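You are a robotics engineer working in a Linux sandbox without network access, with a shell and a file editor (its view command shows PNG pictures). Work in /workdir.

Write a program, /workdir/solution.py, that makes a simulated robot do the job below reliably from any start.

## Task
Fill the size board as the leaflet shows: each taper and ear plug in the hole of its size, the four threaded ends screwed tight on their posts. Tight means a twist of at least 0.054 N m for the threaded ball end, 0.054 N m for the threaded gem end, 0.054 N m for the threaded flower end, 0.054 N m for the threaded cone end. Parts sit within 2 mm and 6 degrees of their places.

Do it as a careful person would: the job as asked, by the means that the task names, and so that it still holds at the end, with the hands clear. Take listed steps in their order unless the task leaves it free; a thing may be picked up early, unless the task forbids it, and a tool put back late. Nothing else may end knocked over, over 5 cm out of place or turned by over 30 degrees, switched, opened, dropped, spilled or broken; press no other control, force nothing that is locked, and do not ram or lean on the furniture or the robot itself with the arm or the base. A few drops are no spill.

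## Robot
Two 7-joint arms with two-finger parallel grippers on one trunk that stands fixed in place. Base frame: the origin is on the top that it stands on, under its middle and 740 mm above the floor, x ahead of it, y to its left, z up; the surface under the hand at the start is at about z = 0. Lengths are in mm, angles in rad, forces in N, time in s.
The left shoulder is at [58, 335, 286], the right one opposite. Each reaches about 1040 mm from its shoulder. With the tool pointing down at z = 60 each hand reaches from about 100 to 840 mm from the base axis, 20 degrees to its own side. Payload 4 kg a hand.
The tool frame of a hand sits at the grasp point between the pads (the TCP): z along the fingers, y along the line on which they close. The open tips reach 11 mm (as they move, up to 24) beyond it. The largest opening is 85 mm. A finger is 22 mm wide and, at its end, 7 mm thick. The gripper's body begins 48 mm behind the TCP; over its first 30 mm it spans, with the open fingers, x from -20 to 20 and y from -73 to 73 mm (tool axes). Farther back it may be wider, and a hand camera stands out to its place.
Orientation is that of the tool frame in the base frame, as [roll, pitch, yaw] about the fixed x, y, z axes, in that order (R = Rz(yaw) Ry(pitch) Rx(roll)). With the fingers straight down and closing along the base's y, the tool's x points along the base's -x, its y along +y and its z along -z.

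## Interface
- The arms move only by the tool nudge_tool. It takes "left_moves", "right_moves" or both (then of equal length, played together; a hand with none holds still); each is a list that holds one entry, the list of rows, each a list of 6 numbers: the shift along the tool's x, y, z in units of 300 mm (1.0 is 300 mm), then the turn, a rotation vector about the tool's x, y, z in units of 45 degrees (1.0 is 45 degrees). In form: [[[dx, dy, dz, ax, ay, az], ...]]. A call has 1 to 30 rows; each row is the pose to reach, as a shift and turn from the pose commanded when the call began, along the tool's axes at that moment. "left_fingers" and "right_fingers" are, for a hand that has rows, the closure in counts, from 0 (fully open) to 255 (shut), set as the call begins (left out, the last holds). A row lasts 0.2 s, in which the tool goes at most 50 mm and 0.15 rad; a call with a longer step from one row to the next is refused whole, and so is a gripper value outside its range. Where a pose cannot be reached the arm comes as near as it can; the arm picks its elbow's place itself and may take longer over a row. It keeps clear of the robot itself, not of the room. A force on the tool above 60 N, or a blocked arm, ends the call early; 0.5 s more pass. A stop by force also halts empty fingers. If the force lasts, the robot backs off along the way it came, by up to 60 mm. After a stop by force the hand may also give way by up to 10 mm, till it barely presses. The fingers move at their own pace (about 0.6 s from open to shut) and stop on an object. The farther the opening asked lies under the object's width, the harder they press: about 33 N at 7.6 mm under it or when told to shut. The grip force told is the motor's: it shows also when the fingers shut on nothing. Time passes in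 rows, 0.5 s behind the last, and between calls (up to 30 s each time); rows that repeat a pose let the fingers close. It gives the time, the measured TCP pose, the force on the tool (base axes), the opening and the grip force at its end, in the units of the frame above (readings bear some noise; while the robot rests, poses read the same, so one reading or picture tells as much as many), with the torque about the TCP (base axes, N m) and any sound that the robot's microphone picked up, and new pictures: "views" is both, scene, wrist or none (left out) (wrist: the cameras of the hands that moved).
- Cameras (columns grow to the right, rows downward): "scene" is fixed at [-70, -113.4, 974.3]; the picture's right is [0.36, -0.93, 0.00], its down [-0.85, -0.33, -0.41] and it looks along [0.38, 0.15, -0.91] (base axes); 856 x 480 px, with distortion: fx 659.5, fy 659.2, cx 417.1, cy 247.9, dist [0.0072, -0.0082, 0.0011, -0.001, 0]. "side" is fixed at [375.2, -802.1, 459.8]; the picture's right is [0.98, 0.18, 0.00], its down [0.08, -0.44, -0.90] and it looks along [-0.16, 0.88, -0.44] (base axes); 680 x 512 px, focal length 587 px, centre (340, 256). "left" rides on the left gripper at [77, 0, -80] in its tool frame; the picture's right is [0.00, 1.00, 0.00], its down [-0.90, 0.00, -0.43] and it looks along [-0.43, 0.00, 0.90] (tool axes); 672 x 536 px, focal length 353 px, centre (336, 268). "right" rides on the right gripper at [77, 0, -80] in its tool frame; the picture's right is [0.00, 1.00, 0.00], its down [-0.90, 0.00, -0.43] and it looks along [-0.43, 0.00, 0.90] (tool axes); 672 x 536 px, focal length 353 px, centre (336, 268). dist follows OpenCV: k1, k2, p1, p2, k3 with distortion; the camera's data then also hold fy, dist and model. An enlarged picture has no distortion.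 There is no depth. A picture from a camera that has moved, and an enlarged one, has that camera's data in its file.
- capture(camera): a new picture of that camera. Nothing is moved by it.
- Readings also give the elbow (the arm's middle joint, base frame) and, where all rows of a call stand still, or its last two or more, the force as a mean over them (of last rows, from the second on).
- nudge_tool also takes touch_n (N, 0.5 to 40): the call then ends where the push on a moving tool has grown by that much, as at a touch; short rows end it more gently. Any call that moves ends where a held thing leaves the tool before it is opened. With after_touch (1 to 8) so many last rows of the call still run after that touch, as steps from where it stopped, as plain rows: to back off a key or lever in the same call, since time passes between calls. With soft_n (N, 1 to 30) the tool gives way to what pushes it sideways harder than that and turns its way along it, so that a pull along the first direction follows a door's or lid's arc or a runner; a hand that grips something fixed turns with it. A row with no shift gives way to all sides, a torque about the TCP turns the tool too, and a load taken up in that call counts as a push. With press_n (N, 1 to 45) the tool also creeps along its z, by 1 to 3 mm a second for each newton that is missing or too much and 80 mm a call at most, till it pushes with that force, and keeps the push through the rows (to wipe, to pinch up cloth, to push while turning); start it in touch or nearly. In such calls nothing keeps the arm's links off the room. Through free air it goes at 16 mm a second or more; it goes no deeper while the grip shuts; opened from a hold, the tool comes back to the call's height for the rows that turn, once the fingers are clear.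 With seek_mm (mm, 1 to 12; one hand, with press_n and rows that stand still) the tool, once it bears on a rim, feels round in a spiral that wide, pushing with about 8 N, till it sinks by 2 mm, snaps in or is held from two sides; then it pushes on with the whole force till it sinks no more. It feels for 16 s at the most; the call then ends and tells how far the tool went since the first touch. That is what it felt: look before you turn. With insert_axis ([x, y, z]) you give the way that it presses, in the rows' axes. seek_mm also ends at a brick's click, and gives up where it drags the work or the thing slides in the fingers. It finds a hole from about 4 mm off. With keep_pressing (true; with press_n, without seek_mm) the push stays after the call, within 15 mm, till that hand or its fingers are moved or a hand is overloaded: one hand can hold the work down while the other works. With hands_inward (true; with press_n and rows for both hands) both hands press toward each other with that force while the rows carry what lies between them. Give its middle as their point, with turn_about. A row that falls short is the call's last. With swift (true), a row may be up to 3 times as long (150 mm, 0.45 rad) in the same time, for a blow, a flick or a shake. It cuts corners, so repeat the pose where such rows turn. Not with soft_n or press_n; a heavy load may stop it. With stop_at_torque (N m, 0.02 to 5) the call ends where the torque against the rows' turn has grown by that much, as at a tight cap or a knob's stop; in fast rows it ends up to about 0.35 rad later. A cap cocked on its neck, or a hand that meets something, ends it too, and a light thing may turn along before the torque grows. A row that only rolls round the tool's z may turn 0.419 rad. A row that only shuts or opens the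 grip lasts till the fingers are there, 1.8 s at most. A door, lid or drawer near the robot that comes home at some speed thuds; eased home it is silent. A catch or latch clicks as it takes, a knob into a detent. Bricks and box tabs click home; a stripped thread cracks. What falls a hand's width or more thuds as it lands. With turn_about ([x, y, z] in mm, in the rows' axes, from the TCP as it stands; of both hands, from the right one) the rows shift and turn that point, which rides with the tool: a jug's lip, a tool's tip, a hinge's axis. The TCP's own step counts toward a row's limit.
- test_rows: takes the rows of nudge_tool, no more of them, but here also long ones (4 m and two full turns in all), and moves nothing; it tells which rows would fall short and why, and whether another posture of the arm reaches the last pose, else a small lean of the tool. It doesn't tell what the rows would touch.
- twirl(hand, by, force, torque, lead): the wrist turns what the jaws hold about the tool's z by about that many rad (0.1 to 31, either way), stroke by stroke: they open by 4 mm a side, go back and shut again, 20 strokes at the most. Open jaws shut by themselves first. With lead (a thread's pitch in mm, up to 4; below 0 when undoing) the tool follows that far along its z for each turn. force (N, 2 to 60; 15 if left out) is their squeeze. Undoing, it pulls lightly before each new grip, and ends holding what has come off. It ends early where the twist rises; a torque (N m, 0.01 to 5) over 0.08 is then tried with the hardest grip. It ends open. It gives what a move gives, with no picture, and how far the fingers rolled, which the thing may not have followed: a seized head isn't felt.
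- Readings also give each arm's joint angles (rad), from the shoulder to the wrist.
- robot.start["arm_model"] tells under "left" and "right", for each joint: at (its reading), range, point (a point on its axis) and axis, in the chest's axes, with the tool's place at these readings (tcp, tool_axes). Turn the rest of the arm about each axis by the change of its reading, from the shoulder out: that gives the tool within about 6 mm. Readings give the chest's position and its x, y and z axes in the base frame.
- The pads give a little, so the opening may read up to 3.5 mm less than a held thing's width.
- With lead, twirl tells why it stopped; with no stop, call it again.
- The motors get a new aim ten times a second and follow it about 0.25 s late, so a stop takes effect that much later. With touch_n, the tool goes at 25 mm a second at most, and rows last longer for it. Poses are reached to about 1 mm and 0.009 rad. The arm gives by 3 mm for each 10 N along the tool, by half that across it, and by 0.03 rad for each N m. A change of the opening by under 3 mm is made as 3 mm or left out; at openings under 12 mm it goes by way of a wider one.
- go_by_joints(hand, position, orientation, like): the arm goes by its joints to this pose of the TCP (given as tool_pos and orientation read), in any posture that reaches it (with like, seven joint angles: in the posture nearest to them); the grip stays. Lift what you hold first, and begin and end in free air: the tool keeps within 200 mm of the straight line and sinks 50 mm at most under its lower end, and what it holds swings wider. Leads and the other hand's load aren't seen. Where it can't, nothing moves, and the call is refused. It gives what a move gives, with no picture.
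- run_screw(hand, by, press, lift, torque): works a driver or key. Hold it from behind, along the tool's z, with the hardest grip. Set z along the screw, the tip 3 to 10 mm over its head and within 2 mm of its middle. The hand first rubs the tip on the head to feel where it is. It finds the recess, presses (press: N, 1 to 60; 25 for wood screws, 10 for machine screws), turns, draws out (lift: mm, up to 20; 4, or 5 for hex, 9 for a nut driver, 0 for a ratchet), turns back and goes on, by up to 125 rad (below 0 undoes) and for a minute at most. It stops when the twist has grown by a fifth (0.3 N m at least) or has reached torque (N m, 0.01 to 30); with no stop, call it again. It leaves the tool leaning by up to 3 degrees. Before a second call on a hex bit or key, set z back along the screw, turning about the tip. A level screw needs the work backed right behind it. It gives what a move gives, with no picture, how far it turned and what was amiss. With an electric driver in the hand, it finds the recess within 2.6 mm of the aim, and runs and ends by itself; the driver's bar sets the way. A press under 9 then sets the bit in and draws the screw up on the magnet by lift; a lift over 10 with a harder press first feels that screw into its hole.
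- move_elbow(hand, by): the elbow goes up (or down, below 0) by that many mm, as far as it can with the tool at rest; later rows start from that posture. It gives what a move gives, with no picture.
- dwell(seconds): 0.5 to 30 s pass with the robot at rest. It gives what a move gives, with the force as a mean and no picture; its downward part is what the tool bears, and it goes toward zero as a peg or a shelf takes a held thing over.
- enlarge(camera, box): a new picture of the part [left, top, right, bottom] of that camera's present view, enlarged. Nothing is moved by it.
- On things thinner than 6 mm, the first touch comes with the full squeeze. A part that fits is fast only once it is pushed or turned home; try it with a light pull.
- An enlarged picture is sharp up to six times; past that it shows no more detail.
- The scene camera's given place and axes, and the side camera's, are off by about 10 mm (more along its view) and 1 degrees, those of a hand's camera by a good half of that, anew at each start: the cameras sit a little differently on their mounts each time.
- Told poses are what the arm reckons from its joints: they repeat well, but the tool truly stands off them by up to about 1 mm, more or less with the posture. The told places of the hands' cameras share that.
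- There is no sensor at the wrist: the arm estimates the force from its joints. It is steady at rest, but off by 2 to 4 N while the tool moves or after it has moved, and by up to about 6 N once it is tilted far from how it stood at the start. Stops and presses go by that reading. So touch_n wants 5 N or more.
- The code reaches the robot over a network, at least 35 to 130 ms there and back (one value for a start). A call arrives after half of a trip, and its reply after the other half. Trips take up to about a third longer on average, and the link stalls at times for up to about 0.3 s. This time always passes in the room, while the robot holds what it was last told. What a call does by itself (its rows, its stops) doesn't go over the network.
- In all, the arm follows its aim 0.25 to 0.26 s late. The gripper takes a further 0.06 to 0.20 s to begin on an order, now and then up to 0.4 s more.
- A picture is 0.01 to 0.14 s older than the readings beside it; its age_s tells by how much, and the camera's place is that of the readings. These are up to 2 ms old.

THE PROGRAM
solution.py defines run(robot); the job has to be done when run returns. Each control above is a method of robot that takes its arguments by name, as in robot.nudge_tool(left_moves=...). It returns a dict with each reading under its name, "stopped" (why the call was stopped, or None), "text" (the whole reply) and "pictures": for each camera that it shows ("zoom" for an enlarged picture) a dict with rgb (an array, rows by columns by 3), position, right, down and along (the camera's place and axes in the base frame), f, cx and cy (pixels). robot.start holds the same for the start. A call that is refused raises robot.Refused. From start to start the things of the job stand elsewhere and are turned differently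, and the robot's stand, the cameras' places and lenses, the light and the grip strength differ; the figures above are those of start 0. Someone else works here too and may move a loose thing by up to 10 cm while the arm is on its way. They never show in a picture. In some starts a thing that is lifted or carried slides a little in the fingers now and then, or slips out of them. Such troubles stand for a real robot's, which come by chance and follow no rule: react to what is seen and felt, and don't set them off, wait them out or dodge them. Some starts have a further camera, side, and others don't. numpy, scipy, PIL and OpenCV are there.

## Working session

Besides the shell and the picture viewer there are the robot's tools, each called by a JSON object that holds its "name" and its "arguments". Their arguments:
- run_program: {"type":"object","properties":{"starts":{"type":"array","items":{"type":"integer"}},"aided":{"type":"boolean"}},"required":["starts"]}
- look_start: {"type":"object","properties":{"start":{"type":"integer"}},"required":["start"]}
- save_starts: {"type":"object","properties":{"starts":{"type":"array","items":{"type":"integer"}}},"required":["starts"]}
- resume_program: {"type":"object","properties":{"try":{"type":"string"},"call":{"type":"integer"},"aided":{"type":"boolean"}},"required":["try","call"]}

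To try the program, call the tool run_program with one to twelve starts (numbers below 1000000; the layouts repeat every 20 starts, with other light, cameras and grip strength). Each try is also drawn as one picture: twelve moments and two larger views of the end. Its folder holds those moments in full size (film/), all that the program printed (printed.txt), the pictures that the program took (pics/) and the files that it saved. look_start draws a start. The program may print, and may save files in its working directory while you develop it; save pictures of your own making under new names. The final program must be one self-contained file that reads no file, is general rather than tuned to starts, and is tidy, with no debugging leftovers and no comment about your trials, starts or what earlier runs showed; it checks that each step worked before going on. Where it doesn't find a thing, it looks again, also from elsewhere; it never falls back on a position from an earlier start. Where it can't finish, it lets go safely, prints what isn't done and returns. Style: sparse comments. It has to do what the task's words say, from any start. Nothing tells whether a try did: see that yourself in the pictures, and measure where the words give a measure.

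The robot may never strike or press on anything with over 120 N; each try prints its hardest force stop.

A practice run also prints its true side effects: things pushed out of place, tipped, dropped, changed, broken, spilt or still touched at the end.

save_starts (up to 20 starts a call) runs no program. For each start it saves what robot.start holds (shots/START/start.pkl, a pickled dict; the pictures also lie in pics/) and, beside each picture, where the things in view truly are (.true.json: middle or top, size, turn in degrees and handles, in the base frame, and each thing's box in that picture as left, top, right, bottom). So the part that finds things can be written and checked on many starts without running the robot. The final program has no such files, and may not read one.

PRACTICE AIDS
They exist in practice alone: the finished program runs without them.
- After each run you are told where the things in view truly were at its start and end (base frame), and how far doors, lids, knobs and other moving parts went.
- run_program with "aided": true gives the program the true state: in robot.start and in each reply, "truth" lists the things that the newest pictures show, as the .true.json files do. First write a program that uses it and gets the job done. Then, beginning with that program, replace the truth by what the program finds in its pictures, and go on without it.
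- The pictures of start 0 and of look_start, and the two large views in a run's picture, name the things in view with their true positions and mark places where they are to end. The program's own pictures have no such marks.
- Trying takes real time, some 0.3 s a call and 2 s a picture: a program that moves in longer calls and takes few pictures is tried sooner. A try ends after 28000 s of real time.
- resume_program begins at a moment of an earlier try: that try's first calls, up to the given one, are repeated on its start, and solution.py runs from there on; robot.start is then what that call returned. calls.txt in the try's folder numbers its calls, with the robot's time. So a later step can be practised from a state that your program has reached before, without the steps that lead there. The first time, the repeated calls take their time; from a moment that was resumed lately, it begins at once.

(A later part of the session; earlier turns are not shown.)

```bash
cd /workdir; for s in 0 1; do echo "=== $s"; grep -v "dump\|  board\|  check" runs/014_start$s/trace.txt | cut -c1-130 | awk '/PART/{p=$0} {print}' | tail -n +1 | head -170; done | head -260
```

```text
=== 0
calibration 0.98 [-0.5 -0.6 -1.7] [255.3  19.6   0. ]
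calibration 0.97 [-2.4 -0.5  3.9] [255.1  19.9   0. ]
PART 12 mm taper 251
  seen 0.94 [259.5 260.6  36.5] 0 16
  plan right board angle 0 pitch 0 open 26 cost 4.1 [306. 104. 145.]
  near 0.92 [ 0.7  0.5 -0. ]
  grip 12.0 11.8 [-0.1 -0.6  0.4]
  held 0.67 [-1.1  0.2 -0.4] [0.1 0.7 0. ] w 12.0
  held 0.73 [0.2 0.1 0. ] [-0.1  0.1  0. ] w 12.0
  held 0.74 [-0.1  0.   0. ] [-0.  -0.1  0. ] w 12.0
  touch [ 0.2  0.2 -0.2] [-0.2 -1.9  5.8]
  press [ 0.5  0.5 -0.2] [-0.3 -2.1  7.7]
PART 14 mm taper 368
  seen 0.92 [311.3 273.7  38.1] 0 16
  plan left board angle 0 pitch 0 open 28 cost 2.6 [306.  62. 145.]
  near 0.93 [ 0.3 -0.6 -0. ]
  grip 13.6 13.8 [-0.2 -0.1 -0. ]
  held 0.8 [-0.  -0.1 -0.2] [0. 0. 0.] w 13.6
  held 0.8 [-0.5 -0.1  0. ] [ 0.1 -0.4 -0. ] w 13.6
  held 0.81 [-0.1 -0.   0. ] [ 0. -0. -0.] w 13.6
  touch [-0.   0.6 -0. ] [-1.3 -3.4  3.1]
  press [-0.   0.5 -0.1] [-1.9 -2.7  7.7]
PART 16 mm taper 423
  seen 0.9 [251.5 216.   39.7] 0 16
  plan right board angle 0 pitch 0 open 30 cost 3.7 [306.  20. 145.]
  near 0.89 [-0.4 -1.1 -0. ]
  grip 16.0 15.8 [ 0.3  0.  -0.1]
  held 0.76 [-1.6  0.1 -0.2] [ 0.1 -0.7 -0. ] w 16.0
  held 0.74 [-0.1  0.   0.1] [-0.  0. -0.] w 16.0
  held 0.73 [-0.1  0.1  0.1] [-0.1 -1.7 -0. ] w 16.0
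  touch [-0.2 -0.1  0.2] [-1.3 -0.4  3.9]
  press [-0.1  0.   0.1] [-1.7 -1.   8.1]
PART 18 mm taper 475
  seen 0.86 [294.6 184.7  41.4] 0 16
  plan left board angle 0 pitch 0 open 32 cost 2.3 [306. -22. 145.]
  near 0.87 [ 0.2 -0.6 -0. ]
  grip 17.6 17.8 [-0.2  0.2 -0.2]
  held 0.72 [-1.7 -0.2 -0. ] [-0.  -0.7 -0. ] w 17.6
  held 0.74 [-0.1  0.1  0.1] [-0.1 -0.3 -0. ] w 17.6
  held 0.74 [-0.   0.   0.1] [-0.   0.4 -0. ] w 17.6
  touch [-0.1  0.  -0. ] [-0.7 -1.7  4.8]
  press [-0.  -0.1 -0.1] [-1.  -1.1  8.4]
PART 20 mm taper 529
  seen 0.8 [306.4 375.7  38.9] 0 0
  plan left board angle 0 pitch 0 open 34 cost 3.1 [306. -64. 145.]
  near 0.7 [ 0.7 -0.1  0. ]
  grip 20.0 19.8 [-0.6 -0.1  0.1]
  held 0.66 [-1.  -0.1 -0.1] [-0.  -0.5 -0. ] w 20.0
  held 0.7 [-0.   0.3  0.1] [0.1 0.2 0. ] w 20.0
  held 0.7 [-0.1  0.1  0.1] [-0.2 -0.3  0. ] w 20.0
  touch [-0.3 -0.3 13.9] [-0.9 -0.5  2.4]
  press [-0.1 -0.5 13.8] [-0.7 -0.8  5.4]
  seek [ 8.9 -1.6 12.8] None
  held 0.72 [-0.3 -0.3 -0.1] [-0.1  0.7  0.4] w 19.5
  down [ 0.1 -0.3 -1.1] [-0.1 -2.5  2.8]
SETBACK the 20 mm taper doesn't go in
PART 20 mm taper 603
  seen 0.8 [430.9 360.2  39.1] 0 0
  plan left board angle 0 pitch 0 open 34 cost 1.6 [307. -67. 145.]
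  near 0.67 [ 0.1 -0.5 -0. ]
  grip 19.5 19.8 [-0.4 -0.5 -0.4]
  held 0.69 [-0.5 -0.2 -0.2] [ 0.  -0.8 -0. ] w 19.5
  held 0.71 [-0.3 -0.2 -0. ] [ 0.1 -2.5 -0. ] w 19.5
  held 0.71 [-0.1 -0.1  0. ] [ 0.1 -0.4  0. ] w 19.5
  touch [ 0.1 -0.4  1. ] [-0.8 -0.6  1.8]
  press [ 0.2 -0.3  0.9] [-1.7  0.8  7.6]
PART 12 mm ear plug 654
  seen 0.72 [ 155.4 -213.3   19.1] 0 9
  plan left board angle 0 pitch 0 open 28 cost 4.2 [261. 104. 134.]
  near 0.72 [ 0.4 -0.2  0. ]
  grip 13.6 14.0 [-0.3 -0.1  0.6]
  held 0.78 [ 0.4 -0.1 -0.4] [ 0.   1.8 -0. ] w 13.6
  held 0.68 [ 0.1  0.  -0. ] [-0.1  0.3 -0. ] w 13.6
  held 0.62 [-0.1  0.  -0. ] [ 0. -1. -0.] w 13.6
  touch [0.2 0.1 5.1] [ 0.6 -0.6  0.3]
  press [ 0.1 -0.1  0.1] [-1.4 -0.3  7.6]
PART 14 mm ear plug 740
  seen 0.87 [ 415.5 -242.8   10.1] 0 0
  plan right board angle 0 pitch 0 open 30 cost 3.1 [259.  62. 134.]
  near 0.8 [-0.   0.1  0. ]
  grip 15.7 16.0 [-0.1 -0.1 -0.3]
  held 0.68 [-0.   0.2 -0. ] [0.1 1.9 0.1] w 15.7
  held 0.52 [ 0.1  0.1 -0. ] [0.3 0.1 0. ] w 15.7
  held 0.61 [-0.  -0.1 -0. ] [ 0.2  0.1 -0. ] w 15.7
  touch [-0.   0.2  0.4] [-1.  -1.5  3. ]
  press [-0.   0.5  0.3] [-1.2 -2.4  7.2]
PART 16 mm ear plug 800
  seen 0.68 [  94.8 -123.3   10.1] 0 0
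  plan left board angle 0 pitch 0 open 32 cost 4.0 [259.  20. 134.]
  near 0.68 [ 0.1 -0.   0. ]
  grip 17.9 18.0 [-0.5  0.1  0.6]
  held 0.64 [ 0.1 -0.3 -0.2] [0.2 1.8 0. ] w 17.9
  held 0.82 [ 0.  -0.1 -0. ] [0.1 0.1 0. ] w 17.9
  held 0.75 [ 0.   0.1 -0. ] [ 0.3  0.1 -0. ] w 17.9
  touch [ 0.2 -0.2  4.6] [-1.1 -1.8 -1.3]
  press [ 0.4 -0.   0.3] [-1.7 -1.1  7.9]
PART 18 mm ear plug 874
  seen 0.74 [95.2 22.4 10.3] 0 0
  plan left board angle 0 pitch 0 open 34 cost 3.8 [259. -22. 134.]
  near 0.73 [-1.2  1.2  0. ]
  grip 19.2 20.0 [-0.1  0.3  0.3]
  held 0.67 [ 0.4 -0.1 -0.3] [ 0.2 -1.2 -0. ] w 19.2
  held 0.74 [ 0.  -0.3 -0.1] [-0.1 -0.3 -0. ] w 19.2
  held 0.74 [-0.1  0.  -0.1] [ 0.  -0.4 -0. ] w 19.2
  touch [-0.3 -0.1  1. ] [-0.5 -1.3  2.6]
  press [-0.2 -0.3  0.9] [-1.2  0.1  9.1]
PART 20 mm ear plug 936
  seen 0.69 [360.5 -39.1  10.1] 0 0
  plan right board angle 0 pitch 0 open 36 cost 4.3 [259. -64. 134.]
  near 0.82 [0.1 0.  0. ]
  grip 22.1 22.0 [-0.4 -0.3  0.1]
  held 0.77 [ 0.3  0.  -0.3] [ 0.4 -1.1  0. ] w 22.1
  held 0.8 [ 0.  -0.1 -0.1] [ 0.1 -0.6  0. ] w 22.1
  held 0.76 [-0.1 -0.2 -0.1] [ 0.2 -0.9  0. ] w 22.1
  touch [0.1 0.  1. ] [-0.6 -1.4  2.2]
  press [0.2 0.  0.9] [-1.4 -2.2  7.4]
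PART threaded ball end 1005
  seen 0.65 [ 266.3 -377.     7.4] 88 0
  plan left standing angle 73 pitch 20 open 29 cost 108.3 [ 423. -349.   55.]
  near 0.69 [-0.1  0.5  0. ]
  grip 14.4 15.0 [0.  0.5 0.2]
  held 0.52 [ 0.3 -0.1 -0.3] [ 0.  -0.4 -0. ] w 14.4
  held 0.69 [ 0.  -0.  -0.1] [ 0.2 -0.3  0.2] w 14.4
  down [-0.1 -0.4  1. ] [-1.9 -1.6  3.7]
PART threaded ball end 1075
  seen 0.78 [ 429.2 -360.8   11. ] 0 0
  plan right board angle 0 pitch 0 open 29 cost 2.3 [201.  95. 126.]
  near 0.79 [-0.  -0.2 -0. ]
  grip 14.1 15.0 [-0.6  0.1 -0.2]
  held 0.61 [-0.1  0.3  0.6] [ 0.   2.3 -0. ] w 14.1
  held 0.59 [ 0.4 -1.5 -0. ] [ 0.2  1.9 -0. ] w 14.1
  held 0.64 [2.  4.5 0. ] [ 0.2  0.7 -0. ] w 14.1
  touch [0.2 0.3 5.7] [-1.2 -0.6  2.7]
  press [0.3 0.5 5.7] [-1.6 -1.8  8.7]
  seek [-0.1  3.9  1.2] stopped in row 4 (right hand): it sank and bears again, or is held from two sides; the commanded pose is n
  twirl 17.104 6 [-2.1  0.2 27.1] None
  twirl 1.257 3 [-1.3  0.2 27.3] the twist at the wrist rose to the torque asked for
PART threaded gem end 1250
  seen 0.78 [133.4 -34.7   8. ] 0 0
  plan right board angle 0 pitch 0 open 29 cost 2.3 [200.  45. 126.]
  near 0.0 [ 5.7 11.8  0. ]
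SETBACK the threaded gem end isn't where it was
PART threaded gem end 1267
SETBACK not seen
PART threaded gem end 1461
  seen 0.79 [ 134.5 -115.4    8. ] 0 0
  plan left board angle 0 pitch 0 open 29 cost 3.3 [200.  45. 126.]
  near 0.86 [-0.2 -0.  -0. ]
  grip 15.7 15.4 [-0.2  0.4 -0.2]
  held 0.86 [ 1.2 -0.1 -0.2] [0.  4.4 0. ] w 15.7
  held 0.6 [-0.2 -0.2  0. ] [0.  0.1 0. ] w 15.7
  held 0.64 [-0.  0.  0.] [ 0.  -0.8 -0. ] w 15.7
  touch [-0.2 -0.1  2.3] [-1.8 -2.9  1.1]
  press [-0.2 -0.2  2.2] [-2.7 -1.4  9.3]
  twirl 17.977 6 [ 0.3  1.1 24.9] None
  twirl 0.209 2 [ 0.3  1.1 24.7] the twist at the wrist rose to the torque asked for
PART threaded flower end 1607
  seen 0.8 [ 229.1 -251.1   16.2] 0 9
  plan left board angle 0 pitch 0 open 31 cost 3.1 [200.  -5. 126.]
  near 0.69 [ 0.4  0.1 -0. ]
  grip 18.4 17.2 [ 0.1  0.1 -0.3]
  held 0.56 [ 0.6 -0.1 -0.1] [ 0.   2.7 -0.1] w 18.4
  held 0.58 [-0.3 -0.   0. ] [ 0. -1. -0.] w 18.4
  held 0.58 [0.1 0.  0. ] [-0.   0.2  0. ] w 18.4
  touch [-0.1 -0.3  2.1] [-1.5 -2.4  2.6]
  press [-0.1 -0.3  2.1] [-1.9 -1.3  7.5]
  twirl 17.977 6 [ 0.8  0.6 26.1] None
  twirl 0.89 3 [ 1.1  0.5 25.9] the twist at the wrist rose to the torque asked for
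PART threaded cone end 1769
  seen 0.82 [367.2  23.4   5.6] 114 0
=== 1
calibration 0.98 [0.4 0.5 1.2] [304.8 -80.    0. ]
calibration 0.97 [ 1.3 -4.3 -9.1] [304.7 -79.8   0. ]
PART 12 mm taper 261
  seen 0.93 [371.  210.5  36.5] 0 16
  plan left board angle 0 pitch 0 open 26 cost 1.9 [355.   4. 145.]
  near 0.9 [-0.  -0.4 -0. ]
  grip 12.0 11.8 [-0.2 -0.3 -0.1]
  held 0.73 [-0.5  0.  -0.2] [-0.3 -0.1 -0. ] w 12.0
  held 0.75 [0.2 0.1 0. ] [-0.1  0.3 -0. ] w 12.0
SETBACK stopped in row 2 (left hand): the held thing left the tool; the commanded pose is now the measured one
PART 12 mm taper 349
  seen 0.93 [355.9   3.9  46.5] 0 28
  plan left board angle 0 pitch 0 open 26 cost 1.6 [355.   4. 145.]
  near 0.82 [-0.  -0.3 -0. ]
  grip 12.0 11.8 [-0.1  0.2  0.8]
  press [ 0.7 -0.3 -0.3] [-1.4  2.5  8.2]
PART 14 mm taper 381
  seen 0.91 [419.5 232.2  38.1] 0 16
  plan left board angle 0 pitch 0 open 28 cost 1.8 [355. -38. 145.]
  near 0.9 [ 0.5 -0.1  0. ]
  grip 13.5 13.8 [-0.5  0.1 -0.1]
  held 0.75 [-0.4  0.1 -0.3] [-0.1 -0.5  0. ] w 13.5
  held 0.79 [-0.2 -0.2  0. ] [0.2 0.7 0. ] w 13.5
  held 0.82 [-0. -0.  0.] [0. 0. 0.] w 13.5
  touch [ 0.   0.1 -0. ] [0.5 1.5 4.6]
  press [ 0.2 -0.2 -0.1] [-0.4  2.8  8.9]
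PART 16 mm taper 429
  seen 0.91 [370.1 165.9  39.7] 0 16
  plan left board angle 0 pitch 0 open 30 cost 1.9 [355. -80. 145.]
  near 0.91 [ 0.6 -0.4 -0. ]
  grip 16.0 15.8 [-0.1  0.3 -0.1]
  held 0.74 [-1.  -0.1 -0.2] [ 0.   0.2 -0. ] w 16.0
SETBACK stopped (left hand): the held thing left the tool; the commanded pose is now the measured one
PART 16 mm taper 460
SETBACK not seen
PART 16 mm taper 645
  seen 0.9 [370.6 191.6  23.7] 89 16
  plan left standing angle 54 pitch 7 open 30 cost 105.5 [174. 112.  63.]
  near 0.9 [ 0.6 -1.4 -0. ]
  grip 15.5 15.8 [ 0.6 -0.1  0.2]
  held 0.85 [-0.6  0.  -0.5] [-0.  -0.6 -0.1] w 15.5
  held 0.67 [-0.2 -0.1  0.2] [-0.  -0.2  0.1] w 15.5
  down [-0.3 -0.3 -1.9] [-1.9  0.9  1.8]
PART 16 mm taper 734
  seen 0.7 [160.1 119.9  35.8] 0 0
  plan right board angle 0 pitch 0 open 30 cost 2.9 [355. -80. 145.]
  near 0.51 [-0.9 -0.6 -0. ]
  grip 15.5 15.8 [ 0.2 -0.   0. ]
  held 0.62 [-0.1 -0.3 -0.2] [ 0.  -0.5  0. ] w 15.5
  held 0.75 [-0.1 -0.1  0.1] [ 0.1 -0.2  0. ] w 15.5
  held 0.75 [0.  0.1 0.1] [-0.1  0.4  0. ] w 15.5
  touch [0.1 0.  0.1] [1.7 0.1 1.9]
  press [0.2 0.  0. ] [ 1.  -0.7  6.7]
PART 18 mm taper 802
  seen 0.86 [416.4 142.1  41.4] 0 16
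  plan left board angle 0 pitch 0 open 32 cost 2.1 [ 356. -122.  145.]
  near 0.83 [ 0.4 -1.6 -0. ]
  grip 18.0 17.8 [-0.3  0.1 -0.5]
  held 0.73 [-1.4  0.  -0.1] [ 0.  -0.1 -0. ] w 18.0
  held 0.73 [-0.2 -0.1  0.1] [-0.  0. -0.] w 17.5
  held 0.73 [ 0.  -0.   0.1] [ 0.1  0.1 -0. ] w 17.5
  touch [ 0.1 -0.1 -0. ] [-0.6  2.1  4.9]
  press [ 0.3 -0.5 -0. ] [-0.9  2.7  6.9]
PART 20 mm taper 864
  seen 0.81 [230.2 240.9  39.1] 0 0
  plan right board angle 0 pitch 0 open 34 cost 3.1 [ 355. -164.  145.]
  near 0.69 [-0.8 -0.7 -0. ]
  grip 20.0 19.8 [-0.6  0.1 -0. ]
  held 0.72 [-1.  -0.3  0. ] [-0.  -0.2  0.1] w 19.5
  held 0.7 [-0.3  0.1  0.1] [ 0.  -2.2 -0. ] w 19.5
  held 0.71 [ 0.3 -0.7  0. ] [0.5 0.1 0. ] w 19.5
  touch [ 0.6 -0.3  0. ] [1.3 0.4 5.3]
  press [ 0.6 -0.3 -0.1] [ 0.5 -0.1  9.3]
PART 12 mm ear plug 922
  seen 0.74 [ 197.1 -275.9    6.5] 86 0
  plan left lying angle 91 pitch 86 open 28 cost 205.9 [506. 351.  57.]
  near 0.88 [-0.4 -0.3  0. ]
  grip 14.0 14.0 [0.3 0.3 0.1]
  held 0.86 [ 0.1 -0.1 -0. ] [-0.  -0.6  0. ] w 14.0
  held 0.85 [-0.2  0.   0.4] [ 0.  -0.5  0. ] w 14.0
  down [ 0.1  0.6 -0. ] [ 0.9 -0.1  1.9]
PART 12 mm ear plug 994
  seen 0.73 [498.4 356.1   6.5] 86 0
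  plan left lying angle 91 pitch 86 open 28 cost 201.3 [479. 341.  57.]
  near 0.77 [ 0.3 -0.5  0. ]
  grip 14.0 14.0 [-0.1  0.3  0.1]
  held 0.9 [ 0.3  0.1 -0.3] [-0.  -0.1  0.1] w 14.0
  held 0.92 [ 0.2  0.  -0.2] [-0.1 -0.5  0.1] w 14.0
```

```bash
cd /workdir; grep -v "dump\|  board\|  check" runs/014_start1/trace.txt | cut -c1-130 | awk '/PART 12 mm ear plug 994/{f=1} f' | grep -v "  held\|  near\|  grip\|  touch" ; echo; echo === 3; grep -v "dump\|  board\|  check" runs/014_start3/trace.txt | cut -c1-130 | awk '/PART 20 mm taper/{f=1} f' | grep -v "  held\|  grip\|  touch"|head -90
```

```text
PART 12 mm ear plug 994
  seen 0.73 [498.4 356.1   6.5] 86 0
  plan left lying angle 91 pitch 86 open 28 cost 201.3 [479. 341.  57.]
  down [0.5 0.2 0.2] [0.4 1.  2. ]
PART 12 mm ear plug 1051
  seen 0.78 [485.2 351.8   6.5] 86 0
  plan left standing angle 51 pitch 17 open 28 cost 104.1 [490. 348.  61.]
  down [-0.2 -0.1 -0.7] [0.1 0.4 0.9]
PART 12 mm ear plug 1103
  seen 0.76 [489.9 357.9  10.1] 0 0
  plan left board angle 0 pitch 0 open 28 cost 2.3 [308.   4. 134.]
SETBACK stopped (left hand): the held thing left the tool; the commanded pose is now the measured one
PART 12 mm ear plug 1148
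SETBACK not seen
PART 12 mm ear plug 1346
  seen 0.49 [304.1 -34.3  26.5] 86 20
  plan right lying angle 96 pitch 86 open 21 cost 206.2 [225. 158.  58.]
SETBACK stopped in row 3 (right hand): the held thing left the tool; the commanded pose is now the measured one
PART 12 mm ear plug 1400
  seen 0.72 [306.  -35.5  26.5] 86 20
  plan right standing angle 51 pitch 17 open 28 cost 104.7 [171. 144.  61.]
  down [ 0.3 -0.4  0. ] [ 0.9 -0.5 -0.7]
PART 12 mm ear plug 1445
  seen 0.8 [156.1 152.2  10. ] 0 0
  plan right board angle 0 pitch 0 open 28 cost 3.7 [308.   4. 134.]
  press [-0.2  0.7 -0.4] [ 2.8 -0.1  7.1]
PART 14 mm ear plug 1516
  seen 0.8 [ 161.8 -300.    10.1] 0 0
  plan left standing angle 10 pitch 0 open 30 cost 105.5 [433. 390.  61.]
  down [0.3 0.4 0.7] [-0.2 -1.2  2.5]
PART 14 mm ear plug 1578
  seen 0.82 [430.7 389.3  10.1] 0 0
  plan left board angle 0 pitch 0 open 30 cost 2.4 [309. -38. 134.]
SETBACK stopped (left hand): the held thing left the tool; the commanded pose is now the measured one
PART 14 mm ear plug 1612
SETBACK not seen
PART 14 mm ear plug 1818
  seen 0.7 [ 146.6 -107.2    7.5] 86 0
SETBACK no grasp gets at the 14 mm ear plug
PART 14 mm ear plug 1856
  seen 0.78 [ 146.6 -107.     7.5] 86 0
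SETBACK no grasp gets at the 14 mm ear plug
PART 14 mm ear plug 1883
  seen 0.79 [ 146.4 -107.     7.5] 86 0
SETBACK no grasp gets at the 14 mm ear plug
PART 14 mm ear plug 1910
  seen 0.8 [ 146.5 -107.1    7.5] 86 0
SETBACK no grasp gets at the 14 mm ear plug
PART 14 mm ear plug 1937
  seen 0.79 [ 146.7 -106.8    7.5] 86 0
SETBACK no grasp gets at the 14 mm ear plug
PART 16 mm ear plug 1964
  seen 0.67 [ 131.  -248.1   10.1] 0 0
  plan left standing angle 15 pitch 0 open 32 cost 105.1 [ 102. -207.   60.]
  down [ 0.2 -0.1  0.2] [0.7 0.4 1.9]
PART 16 mm ear plug 2020
  seen 0.62 [ 100.6 -210.1   10.1] 0 0
  plan left board angle 0 pitch 0 open 32 cost 5.4 [309. -80. 134.]
SETBACK stopped in row 4 (left hand): the held thing left the tool; the commanded pose is now the measured one
PART 16 mm ear plug 2085
  seen 0.6 [  78.9 -191.6    8.6] 86 0
  plan right standing angle 31 pitch 0 open 32 cost 106.7 [146.  90.  61.]
SETBACK the right arm found no way
PART 16 mm ear plug 2117
  seen 0.62 [  80.3 -192.4    8.5] 88 0
  plan left standing angle 73 pitch 20 open 32 cost 108.8 [136. 109.  56.]
SETBACK the right arm found no way
PART 16 mm ear plug 2149
  seen 0.67 [  79.4 -191.8    8.5] 86 0
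  plan right standing angle 61 pitch 20 open 32 cost 106.9 [170. 144.  60.]
  down [-0.2  0.4  0.7] [ 2.  -1.4 -0.3]
PART 16 mm ear plug 2207
  seen 0.71 [161.1 149.9  10.1] 0 0
  plan right board angle 0 pitch 0 open 32 cost 3.9 [309. -80. 134.]
  press [0.1 0.4 0.5] [ 2.3 -1.1  7.7]
PART 18 mm ear plug 2296
  seen 0.74 [ 163.2 -171.1   10.1] 0 0
  plan left board angle 0 pitch 0 open 34 cost 4.8 [ 308. -121.  134.]
  press [-0.1 -0.4  0.7] [-2.3  3.2  9.2]
PART 20 mm ear plug 2376
  seen 0.63 [180.2 -54.7  10.1] 0 0
  plan right board angle 0 pitch 0 open 36 cost 4.0 [ 309. -164.  134.]
  press [0.1 0.  0.2] [ 1.8 -0.7  8.8]
PART threaded ball end 2447
  seen 0.63 [ 396.2 -303.     7.4] 88 0
  plan left standing angle 58 pitch 20 open 29 cost 108.1 [231. 144.  58.]
  down [-0.4 -0.2  0.2] [-1.4  1.3  1. ]
PART threaded ball end 2510
  seen 0.86 [218.3 147.2  11. ] 0 0
  plan right board angle 0 pitch 0 open 29 cost 3.1 [249.  -5. 126.]
  press [ 0.2 -0.1  2.2] [ 0.5 -0.5  8. ]
  twirl 16.93 6 [-0.6 -0.  25.3] None
  twirl 2.339 3 [-0.  -0.6 24.5] the twist at the wrist rose to the torque asked for
PART threaded gem end 2662
  seen 0.81 [ 410.3 -235.1    8. ] 0 0
  plan right board angle 0 pitch 0 open 29 cost 2.0 [250. -55. 126.]
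  press [-0.4  0.5  1. ] [ 0.8 -0.7  7.8]
  twirl 15.359 6 [ 0.5 -0.4 25.2] None
  twirl 3.578 4 [-0.3 -0.4 23.8] the twist at the wrist rose to the torque asked for
PART threaded flower end 2813
  seen 0.79 [ 144.9 -133.4    7.2] 0 0
  plan left board angle 0 pitch 0 open 31 cost 4.2 [ 250. -105.  126.]
SETBACK the left arm found no way
PART threaded flower end 2864
SETBACK not seen
PART threaded flower end 3065
  seen 0.59 [291.3 244.4   8.5] 74 0
  plan left standing angle 44 pitch 13 open 31 cost 103.5 [490. 350.  58.]
  down [-0.5  0.5  2.8] [-1.   1.2  1.3]
PART threaded flower end 3139
  seen 0.8 [490.5 357.    7.2] 0 0
  plan left board angle 0 pitch 0 open 31 cost 1.6 [ 250. -105.  126.]
  press [-0.  -0.2  2.1] [-2.5  2.7  7.6]
  twirl 17.628 6 [ 1.8  0.3 26. ] None
  twirl 1.239 3 [ 1.  -0.7 25.6] the twist at the wrist rose to the torque asked for
PART threaded cone end 3281
  seen 0.77 [ 360.1 -464.8    5.6] 114 0
  plan right lying angle 114 pitch 89 open 28 cost 202.6 [ 460. -483.   58.]
  down [-0.1 -0.1 -0.6] [2.6 2.1 0.7]
PART threaded cone end 3350
  seen 0.73 [ 460.8 -494.1    5.7] 114 0
  plan right lying angle 89 pitch 89 open 28 cost 201.4 [ 489. -480.   57.]
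  down [-0.   0.2 -0.3] [1.3 1.4 0.3]
PART threaded cone end 3400
  seen 0.7 [ 500.  -479.1    7.2] 89 0
  plan right lying angle 89 pitch 89 open 28 cost 201.1 [ 491. -479.   57.]
  down [-0.5 -0.3 -0.5] [ 0.5 -0.6  0.2]
PART threaded cone end 3448
  seen 0.78 [ 494.5 -471.2    7.1] 90 0
  plan right lying angle 90 pitch 89 open 28 cost 201.2 [ 488. -479.   57.]
  down [ 0.6 -0.4 -0.6] [ 1.8  0.4 -1.4]
PART threaded cone end 3493
  seen 0.74 [ 499.3 -485.3    7.2] 89 0
  plan right lying angle 89 pitch 89 open 28 cost 201.2 [ 489. -482.   57.]
  down [ 0.3 -0.4 -1.2] [ 2.5  2.  -0.4]
PART threaded cone end 3542
  seen 0.8 [ 495.8 -471.8    7.1] 89 0
  plan right lying angle 89 pitch 89 open 28 cost 201.2 [ 488. -479.   57.]
  down [ 0.2 -0.2 -0.1] [ 0.6 -1.7  0. ]
PART threaded cone end 3586
  seen 0.73 [ 498.5 -485.     7.2] 89 0
  plan right lying angle 89 pitch 89 open 28 cost 201.2 [ 489. -482.   57.]
  down [-0.   0.2 -0.4] [ 2.5  0.1 -0.7]
PART threaded cone end 3635
  seen 0.78 [ 497.1 -469.     5.6] 115 0
  plan right lying angle 115 pitch 89 open 28 cost 202.3 [ 490. -485.   58.]
  down [ 0.6 -0.1 -0.2] [ 2.6  2.2 -0.7]
END real 1775 cpu 227

=== 3
PART 20 mm taper 489
  seen 0.68 [72.9 45.7 39. ] 0 0
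  plan left board angle 0 pitch 0 open 34 cost 4.5 [ 356. -114.  145.]
  near 0.22 [-0.9  0.4 -0. ]
SETBACK the 20 mm taper isn't where it was
PART 20 mm taper 505
  seen 0.71 [72.2 46.8 38.9] 0 0
  plan left board angle 0 pitch 0 open 34 cost 4.2 [ 356. -114.  145.]
  near 0.24 [-0.1 -0.5 -0. ]
SETBACK the 20 mm taper isn't where it was
PART 20 mm taper 522
  seen 0.71 [72.5 46.5 39. ] 0 0
  plan left board angle 0 pitch 0 open 34 cost 4.4 [ 356. -114.  145.]
  near 0.23 [-0.5 -0.2 -0. ]
SETBACK the 20 mm taper isn't where it was
PART 20 mm taper 539
  seen 0.71 [72.2 46.3 39.1] 0 0
  plan left board angle 0 pitch 0 open 34 cost 4.3 [ 356. -114.  145.]
  near 0.23 [-0.1  0.  -0. ]
SETBACK the 20 mm taper isn't where it was
PART 20 mm taper 556
  seen 0.71 [72.3 46.6 39. ] 0 0
  plan left board angle 0 pitch 0 open 34 cost 4.0 [ 356. -114.  145.]
  near 0.24 [-0.5 -0.5 -0. ]
SETBACK the 20 mm taper isn't where it was
PART 20 mm taper 572
  seen 0.71 [72.1 47.2 39. ] 0 0
  plan left board angle 0 pitch 0 open 34 cost 4.3 [ 356. -114.  145.]
  near 0.23 [ 0.1 -0.7 -0. ]
SETBACK the 20 mm taper isn't where it was
PART 20 mm taper 589
  seen 0.67 [72.8 45.4 39. ] 0 0
  plan left board angle 0 pitch 0 open 34 cost 4.6 [ 356. -114.  145.]
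  near 0.22 [-0.8  1.1 -0. ]
SETBACK the 20 mm taper isn't where it was
PART 20 mm taper 606
  seen 0.71 [72.4 45.9 39. ] 0 0
  plan left board angle 0 pitch 0 open 34 cost 4.3 [ 356. -114.  145.]
  near 0.23 [-0.2  0.3 -0. ]
SETBACK the 20 mm taper isn't where it was
PART 12 mm ear plug 624
  seen 0.81 [ 256.8 -422.8   10.1] 0 0
  plan right standing angle 10 pitch 0 open 28 cost 102.7 [ 461. -482.   61.]
  near 0.8 [-0.   0.3  0. ]
  down [0.3 0.1 0.6] [-0.9  1.  -0.6]
PART 12 mm ear plug 679
  seen 0.81 [ 459.5 -479.8   10. ] 0 0
  plan right board angle 0 pitch 0 open 28 cost 2.5 [309.  54. 134.]
  near 0.66 [0.1 0.3 0. ]
  press [0.4 0.  0.2] [-1.8 -1.1  8.8]
PART 14 mm ear plug 728
  seen 0.84 [418.7  38.1  10.1] 0 0
  plan left board angle 0 pitch 0 open 30 cost 2.3 [308.  11. 134.]
  near 0.9 [-0.1 -0.3  0. ]
  press [ 0.1 -0.2  0.7] [-1.6  2.1  7.3]
PART 16 mm ear plug 793
  seen 0.68 [ 423.  -163.8   10.1] 0 0
  plan right board angle 0 pitch 0 open 32 cost 2.3 [309. -30. 134.]
  near 0.64 [-0.   0.2  0. ]
  press [0.3 0.6 0.3] [-1.2 -0.5  7.6]
PART 18 mm ear plug 860
  seen 0.77 [ 300.6 -384.4   10.1] 0 0
  plan right board angle 0 pitch 0 open 34 cost 4.3 [308. -73. 134.]
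  near 0.66 [-0.3  0.3  0. ]
  press [-0.1  0.5  0.5] [-3.2 -0.4  8.2]
PART 20 mm ear plug 916
  seen 0.77 [ 454.6 -332.3   10.1] 0 0
  plan right board angle 0 pitch 0 open 36 cost 3.0 [ 308. -115.  134.]
  near 0.82 [0.  0.1 0. ]
  press [0.6 0.3 0.3] [-1.8  0.2  7. ]
PART threaded ball end 966
  seen 0.69 [ 399.  -286.2    7.4] 88 0
  plan right standing angle 73 pitch 20 open 29 cost 106.2 [ 484. -460.   59.]
  near 0.79 [-0.1  0.4  0. ]
  down [ 0.1 -0.1  0.2] [-1.8  1.1  1.5]
PART threaded ball end 1021
  seen 0.8 [ 489.8 -450.    11. ] 0 0
  plan right board angle 0 pitch 0 open 29 cost 1.8 [251.  45. 126.]
  near 0.78 [-0.4 -0.3 -0. ]
  press [0.2 0.1 1.5] [-1.6 -1.3  8.1]
  twirl 17.628 6 [-0.5  0.3 24.8] None
  twirl 0.925 2 [-0.4  0.1 24.4] the twist at the wrist rose to the torque asked for
PART threaded gem end 1156
  seen 0.76 [147.3 -10.8   8. ] 0 0
  plan right board angle 0 pitch 0 open 29 cost 2.1 [250.  -5. 126.]
  near 0.87 [ 0.3 -0.1 -0. ]
  press [-0.6 -0.5  2. ] [-3.4 -0.5  9.8]
  twirl 16.581 6 [ 0.1  0.6 24.8] None
  twirl 2.321 3 [ 0.2 -0.1 24.4] the twist at the wrist rose to the torque asked for
PART threaded flower end 1286
```

```bash
cd /workdir; grep -n -B4 -A6 "the held thing left" runs/014_start1/log.txt | grep -v "dump" | cut -c1-210 | head -90
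```

```text
88-343.3 dwell left {'seconds': 0.5} [355.8, 4.4, 145.3] [-3.142, -0.002, -1.045] F [-0.2, 1.1, -0.9] w 12.0 
89-  board 0.99 [-0.8  0.1  0. ]
90-  held 0.75 [0.2 0.1 0. ] [-0.1  0.3 -0. ] w 12.0
91-344.6 nudge_tool left {} [355.2, 3.5, 139.8] [-3.133, 0.0, -1.045] F [0.1, -0.3, 0.2] w 12.0 
92:345.8 nudge_tool left {'touch_n': 12} [355.1, 3.0, 121.7] [-3.133, 0.002, -1.045] F [-1.7, 0.0, 0.1] w 0.0 stopped in row 2 (left hand): the held thing left the tool; the commanded pose is now the measured o
93-347.0 nudge_tool left {} [354.9, 3.7, 145.3] [-3.133, 0.0, -1.044] F [-1.2, 2.6, -0.7] w 0.0 
94-348.4 nudge_tool left {'left_fingers': 193} [354.9, 3.7, 145.2] [-3.133, 0.0, -1.044] F [-1.1, 2.8, -0.9] w 20.8 
95-349.4 nudge_tool left {} [355.1, 3.3, 155.3] [-3.133, 0.0, -1.044] F [0.1, 1.8, -2.0] w 20.8 
96:SETBACK stopped in row 2 (left hand): the held thing left the tool; the commanded pose is now the measured one
97-PART 12 mm taper 349
98-353.8 go_by_joints left {} [384.6, 34.2, 153.2] [-3.138, 0.347, 0.785] F [-0.7, 0.9, -0.3] w 20.8 
99-354.9 dwell left {'seconds': 0.5} [384.6, 34.1, 153.3] [-3.138, 0.347, 0.784] F [-0.3, 0.8, -0.2] w 20.8 
100-361.8 go_by_joints left {} [325.8, -26.6, 152.7] [-3.138, 0.349, -2.354] F [-0.9, 1.5, -1.3] w 20.8 
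101-362.9 dwell left {'seconds': 0.5} [325.8, -26.5, 152.8] [-3.138, 0.349, -2.354] F [-0.7, 1.9, -1.3] w 20.8 
102-  seen 0.93 [355.9   3.9  46.5] 0 28
--
176-453.6 dwell left {'seconds': 0.5} [370.6, 165.4, 95.1] [3.14, 0.0, -0.024] F [-1.4, 2.5, -1.9] w 16.0 
177-  held 0.74 [-1.  -0.1 -0.2] [ 0.   0.2 -0. ] w 16.0
179-455.0 go_by_joints left {} [370.6, 165.3, 125.1] [3.14, 0.0, -0.024] F [-0.5, 0.5, 0.0] w 16.0 
180:456.3 go_by_joints left {} [376.0, 145.8, 133.4] [-3.138, -0.007, -0.148] F [0.1, 1.3, -0.3] w 0.0 stopped (left hand): the held thing left the tool; the commanded pose is now the measured one
181-457.2 nudge_tool left {} [375.7, 145.8, 144.2] [-3.14, -0.007, -0.145] F [0.6, 0.8, -1.9] w 0.0 
182-458.8 nudge_tool left {'left_fingers': 181} [375.7, 145.9, 144.1] [-3.14, -0.007, -0.145] F [0.5, 0.8, -1.8] w 24.8 
183-459.8 nudge_tool left {} [375.3, 146.2, 154.1] [-3.14, -0.007, -0.145] F [-0.4, 1.4, -1.6] w 24.8 
184:SETBACK stopped (left hand): the held thing left the tool; the commanded pose is now the measured one
185-PART 16 mm taper 460
186-462.4 go_by_joints left {} [391.1, 185.2, 156.5] [3.141, 0.349, 1.18] F [0.3, 0.1, 0.0] w 24.8 
187-463.5 dwell left {'seconds': 0.5} [391.0, 185.1, 156.5] [3.141, 0.349, 1.178] F [0.0, 0.2, 0.0] w 24.8 
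188-470.6 go_by_joints left {} [346.0, 115.3, 156.6] [-3.14, 0.351, -2.358] F [-1.3, 1.5, -0.6] w 24.8 
189-471.7 dwell left {'seconds': 0.5} [345.9, 115.5, 156.6] [-3.14, 0.349, -2.356] F [-1.3, 1.4, -0.6] w 24.8 
190-SETBACK not seen
--
526-1138.0 dwell left {'seconds': 0.5} [489.8, 357.9, 68.4] [3.14, 0.0, 1.333] F [0.2, 0.5, -0.7] w 14.0 
527-  held 0.61 [ 0.4 -0.1 -0.3] [-0.   1.5 -0.1] w 14.0
528-1139.6 go_by_joints left {} [489.9, 356.6, 138.6] [3.14, -0.002, 1.333] F [0.5, 0.0, 0.0] w 14.0 
529-1142.8 go_by_joints left {} [307.9, 4.4, 164.2] [-3.138, 0.0, 0.265] F [0.6, 2.2, 0.5] w 14.0 
530:1144.0 go_by_joints left {} [308.3, 3.7, 138.4] [-3.136, 0.002, 0.265] F [0.9, 1.6, 0.3] w 0.0 stopped (left hand): the held thing left the tool; the commanded pose is now the measured one
531-1145.0 nudge_tool left {} [308.3, 3.8, 138.4] [-3.136, 0.002, 0.265] F [1.0, 1.6, 0.3] w 0.0 
532-1146.5 nudge_tool left {'left_fingers': 186} [308.3, 3.8, 138.4] [-3.136, 0.002, 0.265] F [1.0, 1.7, 0.4] w 22.8 
533-1147.5 nudge_tool left {} [308.0, 3.8, 148.5] [-3.136, 0.002, 0.265] F [0.0, 1.0, 1.4] w 22.8 
534:SETBACK stopped (left hand): the held thing left the tool; the commanded pose is now the measured one
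535-PART 12 mm ear plug 1148
536-1149.4 go_by_joints left {} [314.6, 11.5, 137.6] [3.14, 0.082, 0.785] F [0.3, 0.7, 1.9] w 22.8 
537-1150.5 dwell left {'seconds': 0.5} [314.7, 11.3, 137.8] [3.138, 0.082, 0.784] F [0.2, 0.5, 1.8] w 22.8 
538-1159.0 go_by_joints left {} [270.3, -12.5, 130.4] [-3.14, 0.349, -2.751] F [-0.2, 1.2, 1.0] w 22.8 
539-1160.1 dwell left {'seconds': 0.5} [270.4, -12.4, 130.5] [-3.14, 0.349, -2.749] F [-0.3, 1.3, 1.2] w 22.8 
540-SETBACK not seen
--
597-1392.2 nudge_tool right {'touch_n': 10} [303.1, -32.2, 49.3] [3.136, -0.171, 1.021] F [1.6, -1.5, 2.5] w 21.2 
598-1393.7 nudge_tool right {'right_fingers': 255} [306.0, -32.9, 50.6] [3.136, -0.176, 1.019] F [7.0, -2.3, 5.3] w 14.0 
599-  grip 14.0 14.0 [ 3.  -0.6  2.9]
600-1394.7 nudge_tool right {} [301.9, -32.2, 56.5] [-3.138, -0.172, 1.021] F [-0.5, -1.7, 11.1] w 0.0 
601:1395.8 nudge_tool right {} [300.3, -36.6, 79.6] [-3.138, -0.174, 1.021] F [1.5, -0.8, -1.2] w 0.0 stopped in row 3 (right hand): the held thing left the tool; the commanded pose is now the measured one
602-1397.4 nudge_tool right {} [300.0, -36.8, 124.9] [-3.138, -0.172, 1.021] F [1.5, -0.1, -0.7] w 0.0 
603-1399.0 nudge_tool right {'right_fingers': 159} [300.0, -36.8, 124.8] [-3.138, -0.172, 1.021] F [1.6, -0.1, -0.7] w 32.0 
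604-1400.0 nudge_tool right {} [299.1, -37.8, 134.3] [-3.138, -0.172, 1.021] F [2.0, 1.4, -1.6] w 32.0 
605:SETBACK stopped in row 3 (right hand): the held thing left the tool; the commanded pose is now the measured one
606-PART 12 mm ear plug 1400
607-1401.9 go_by_joints right {} [294.5, -42.2, 130.0] [3.14, 0.084, 1.177] F [2.0, 0.4, -0.3] w 32.0 
608-1403.0 dwell right {'seconds': 0.5} [294.4, -42.1, 130.2] [3.14, 0.084, 1.177] F [2.0, 0.4, -0.4] w 32.0 
609-1410.0 go_by_joints right {} [297.2, -47.2, 130.3] [3.142, 0.089, -1.176] F [1.8, 1.0, -2.2] w 32.0 
610-1411.1 dwell right {'seconds': 0.5} [297.2, -47.3, 130.2] [3.142, 0.089, -1.176] F [1.8, 0.9, -2.2] w 32.0 
611-  seen 0.72 [306.  -35.5  26.5] 86 20
--
746-1599.3 dwell left {'seconds': 0.5} [429.8, 389.4, 68.1] [3.141, -0.002, 0.302] F [-0.4, 1.4, 0.8] w 16.0 
747-  held 0.63 [ 0.1 -0.6 -0.3] [-0.   0.1  0. ] w 16.0
748-1601.0 go_by_joints left {} [430.2, 389.7, 138.7] [3.141, -0.002, 0.302] F [0.1, 1.9, -0.1] w 16.0 
749-1604.7 go_by_joints left {} [437.0, 166.9, 151.4] [3.14, 0.0, -1.283] F [1.3, 1.3, 1.5] w 16.0 
750:1608.5 go_by_joints left {} [310.0, -36.7, 164.6] [-3.142, 0.004, -2.866] F [0.5, 1.1, 0.4] w 0.0 stopped (left hand): the held thing left the tool; the commanded pose is now the measured one
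751-1609.5 nudge_tool left {} [310.1, -36.7, 164.8] [-3.142, 0.004, -2.866] F [0.6, 1.0, 0.4] w 0.0 
752-1610.8 nudge_tool left {'left_fingers': 180} [310.1, -36.7, 164.7] [-3.142, 0.004, -2.866] F [0.6, 1.0, 0.4] w 24.8 
753-1611.8 nudge_tool left {} [310.1, -36.4, 174.7] [-3.142, 0.004, -2.866] F [-0.6, 2.0, 0.0] w 24.8 
754:SETBACK stopped (left hand): the held thing left the tool; the commanded pose is now the measured one
755-PART 14 mm ear plug 1612
756-1613.5 go_by_joints left {} [301.3, -41.1, 137.0] [3.136, 0.089, -2.751] F [0.3, 1.0, 1.4] w 24.8 
757-1614.6 dwell left {'seconds': 0.5} [301.6, -41.6, 137.2] [3.136, 0.089, -2.751] F [0.0, 0.8, 1.2] w 24.8 
758-1619.6 go_by_joints left {} [414.2, 137.3, 249.6] [3.108, -0.043, -0.735] F [-0.4, 1.2, 0.4] w 24.8 
759-1624.4 go_by_joints left {} [396.4, 317.2, 345.3] [3.065, 0.049, 1.213] F [0.7, 0.8, 0.8] w 24.8 
760-1629.3 go_by_joints left {} [309.7, 410.1, 400.2] [-3.138, 0.002, -3.138] F [0.1, 1.3, 1.0] w 24.8 
--
919-2076.8 nudge_tool left {'touch_n': 10} [100.5, -210.1, 34.2] [3.14, 0.0, 0.967] F [-0.5, 0.4, 1.0] w 32.5 
920-2078.4 nudge_tool left {'left_fingers': 255} [100.5, -210.0, 34.2] [3.14, 0.0, 0.967] F [-0.4, 0.2, 1.3] w 18.0 
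921-  grip 18.0 18.0 [-0.2  0.2 -0.1]
922-2079.4 nudge_tool left {} [100.6, -209.9, 38.6] [3.14, 0.0, 0.967] F [0.0, 1.5, -1.0] w 18.0 
923:2080.8 nudge_tool left {} [100.9, -210.7, 68.7] [3.14, 0.0, 0.967] F [0.3, -0.7, -0.7] w 0.0 stopped in row 4 (left hand): the held thing left the tool; the commanded pose is now the measured one
924-2082.8 nudge_tool left {} [101.0, -210.4, 134.3] [3.14, 0.0, 0.967] F [0.8, 2.6, 0.1] w 0.0 
925-2084.4 nudge_tool left {'left_fingers': 174} [101.0, -210.4, 134.1] [3.14, 0.0, 0.967] F [0.8, 2.7, 0.1] w 26.8 
926-2085.4 nudge_tool left {} [101.2, -210.4, 144.3] [3.14, 0.0, 0.967] F [-0.2, -0.6, -0.1] w 26.8 
927:SETBACK stopped in row 4 (left hand): the held thing left the tool; the commanded pose is now the measured one
928-PART 16 mm ear plug 2085
929-2088.5 go_by_joints left {} [381.8, -5.9, 278.9] [-3.091, 0.084, 1.723] F [-0.1, 0.1, 0.7] w 26.8 
```

```bash
cd /workdir; grep -v "dump\|  board\|  check" runs/014_start3/trace.txt | cut -c1-130 | awk '/PART threaded flower end 1286/{f=1} f' | grep -v "  held\|  grip\|  touch"|head -60; ls runs/014_start3/ runs/014_start3/pics | head -30; cat runs/014_start1/printed.txt | tail -30
```

```text
PART threaded flower end 1286
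  seen 0.83 [421.8 -74.8   7.2] 0 0
  plan right board angle 0 pitch 0 open 31 cost 2.0 [250. -56. 126.]
  near 0.82 [ 0.  -0.1 -0. ]
  press [ 0.3 -0.2  1.5] [-1.8  0.7  8.3]
  twirl 17.453 6 [-0.5  0.7 25.4] None
  twirl 1.239 3 [ 1.   0.2 25.2] the twist at the wrist rose to the torque asked for
PART threaded cone end 1423
  seen 0.63 [ 190.8 -377.9    5.7] 114 0
  plan left lying angle 94 pitch 89 open 28 cost 205.2 [ 101. -150.   57.]
  near 0.86 [ 1.  -0.6 -0. ]
  down [-0.1  0.2 -1. ] [-0.7 -0.5  3.2]
PART threaded cone end 1489
  seen 0.78 [  91.6 -156.     7.2] 89 0
  plan left standing angle 39 pitch 20 open 28 cost 107.8 [ 110. -150.   58.]
SETBACK the left arm found no way
PART threaded cone end 1523
  seen 0.78 [  91.5 -156.1    7.2] 89 0
  plan left standing angle 39 pitch 20 open 28 cost 107.9 [ 110. -150.   58.]
SETBACK the left arm found no way
PART threaded cone end 1556
  seen 0.77 [  91.4 -156.1    7.2] 89 0
  plan left standing angle 39 pitch 20 open 28 cost 107.8 [ 110. -150.   58.]
SETBACK the left arm found no way
PART threaded cone end 1588
  seen 0.78 [  91.3 -156.2    7.2] 89 0
  plan left standing angle 39 pitch 20 open 28 cost 107.8 [ 110. -150.   58.]
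SETBACK the left arm found no way
PART threaded cone end 1622
  seen 0.78 [  91.6 -155.9    7.2] 89 0
  plan left standing angle 39 pitch 20 open 28 cost 107.8 [ 110. -150.   58.]
SETBACK the left arm found no way
PART threaded cone end 1654
  seen 0.78 [  91.4 -156.2    7.2] 89 0
  plan left standing angle 39 pitch 20 open 28 cost 107.8 [ 110. -150.   58.]
SETBACK the left arm found no way
PART threaded cone end 1688
  seen 0.79 [  91.4 -156.2    7.2] 89 0
  plan left standing angle 39 pitch 20 open 28 cost 107.8 [ 110. -150.   58.]
SETBACK the left arm found no way
END real 980 cpu 139
runs/014_start3/:
calls.txt
dump_001_held.pkl
dump_002_held.pkl
dump_003_held.pkl
dump_004_held.pkl
dump_005_held.pkl
dump_006_held.pkl
dump_007_held.pkl
dump_008_board.pkl
dump_009_held.pkl
dump_010_held.pkl
dump_011_held.pkl
dump_012_board.pkl
dump_013_held.pkl
dump_014_held.pkl
dump_015_held.pkl
dump_016_held.pkl
dump_017_held.pkl
dump_018_held.pkl
film
film.png
log.txt
pics
printed.txt
solution.py
trace.txt

runs/014_start3/pics:
000_left.json
SETBACK stopped in row 2 (left hand): the held thing left the tool; the commanded pose is now the measured one
SETBACK stopped (left hand): the held thing left the tool; the commanded pose is now the measured one
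SETBACK not seen
SETBACK stopped (left hand): the held thing left the tool; the commanded pose is now the measured one
SETBACK not seen
SETBACK stopped in row 3 (right hand): the held thing left the tool; the commanded pose is now the measured one
SETBACK stopped (left hand): the held thing left the tool; the commanded pose is now the measured one
SETBACK not seen
SETBACK no grasp gets at the 14 mm ear plug
SETBACK no grasp gets at the 14 mm ear plug
SETBACK no grasp gets at the 14 mm ear plug
SETBACK no grasp gets at the 14 mm ear plug
SETBACK no grasp gets at the 14 mm ear plug
SETBACK stopped in row 4 (left hand): the held thing left the tool; the commanded pose is now the measured one
SETBACK the right arm found no way
SETBACK the right arm found no way
SETBACK the left arm found no way
SETBACK not seen
END real 1775 cpu 227
```

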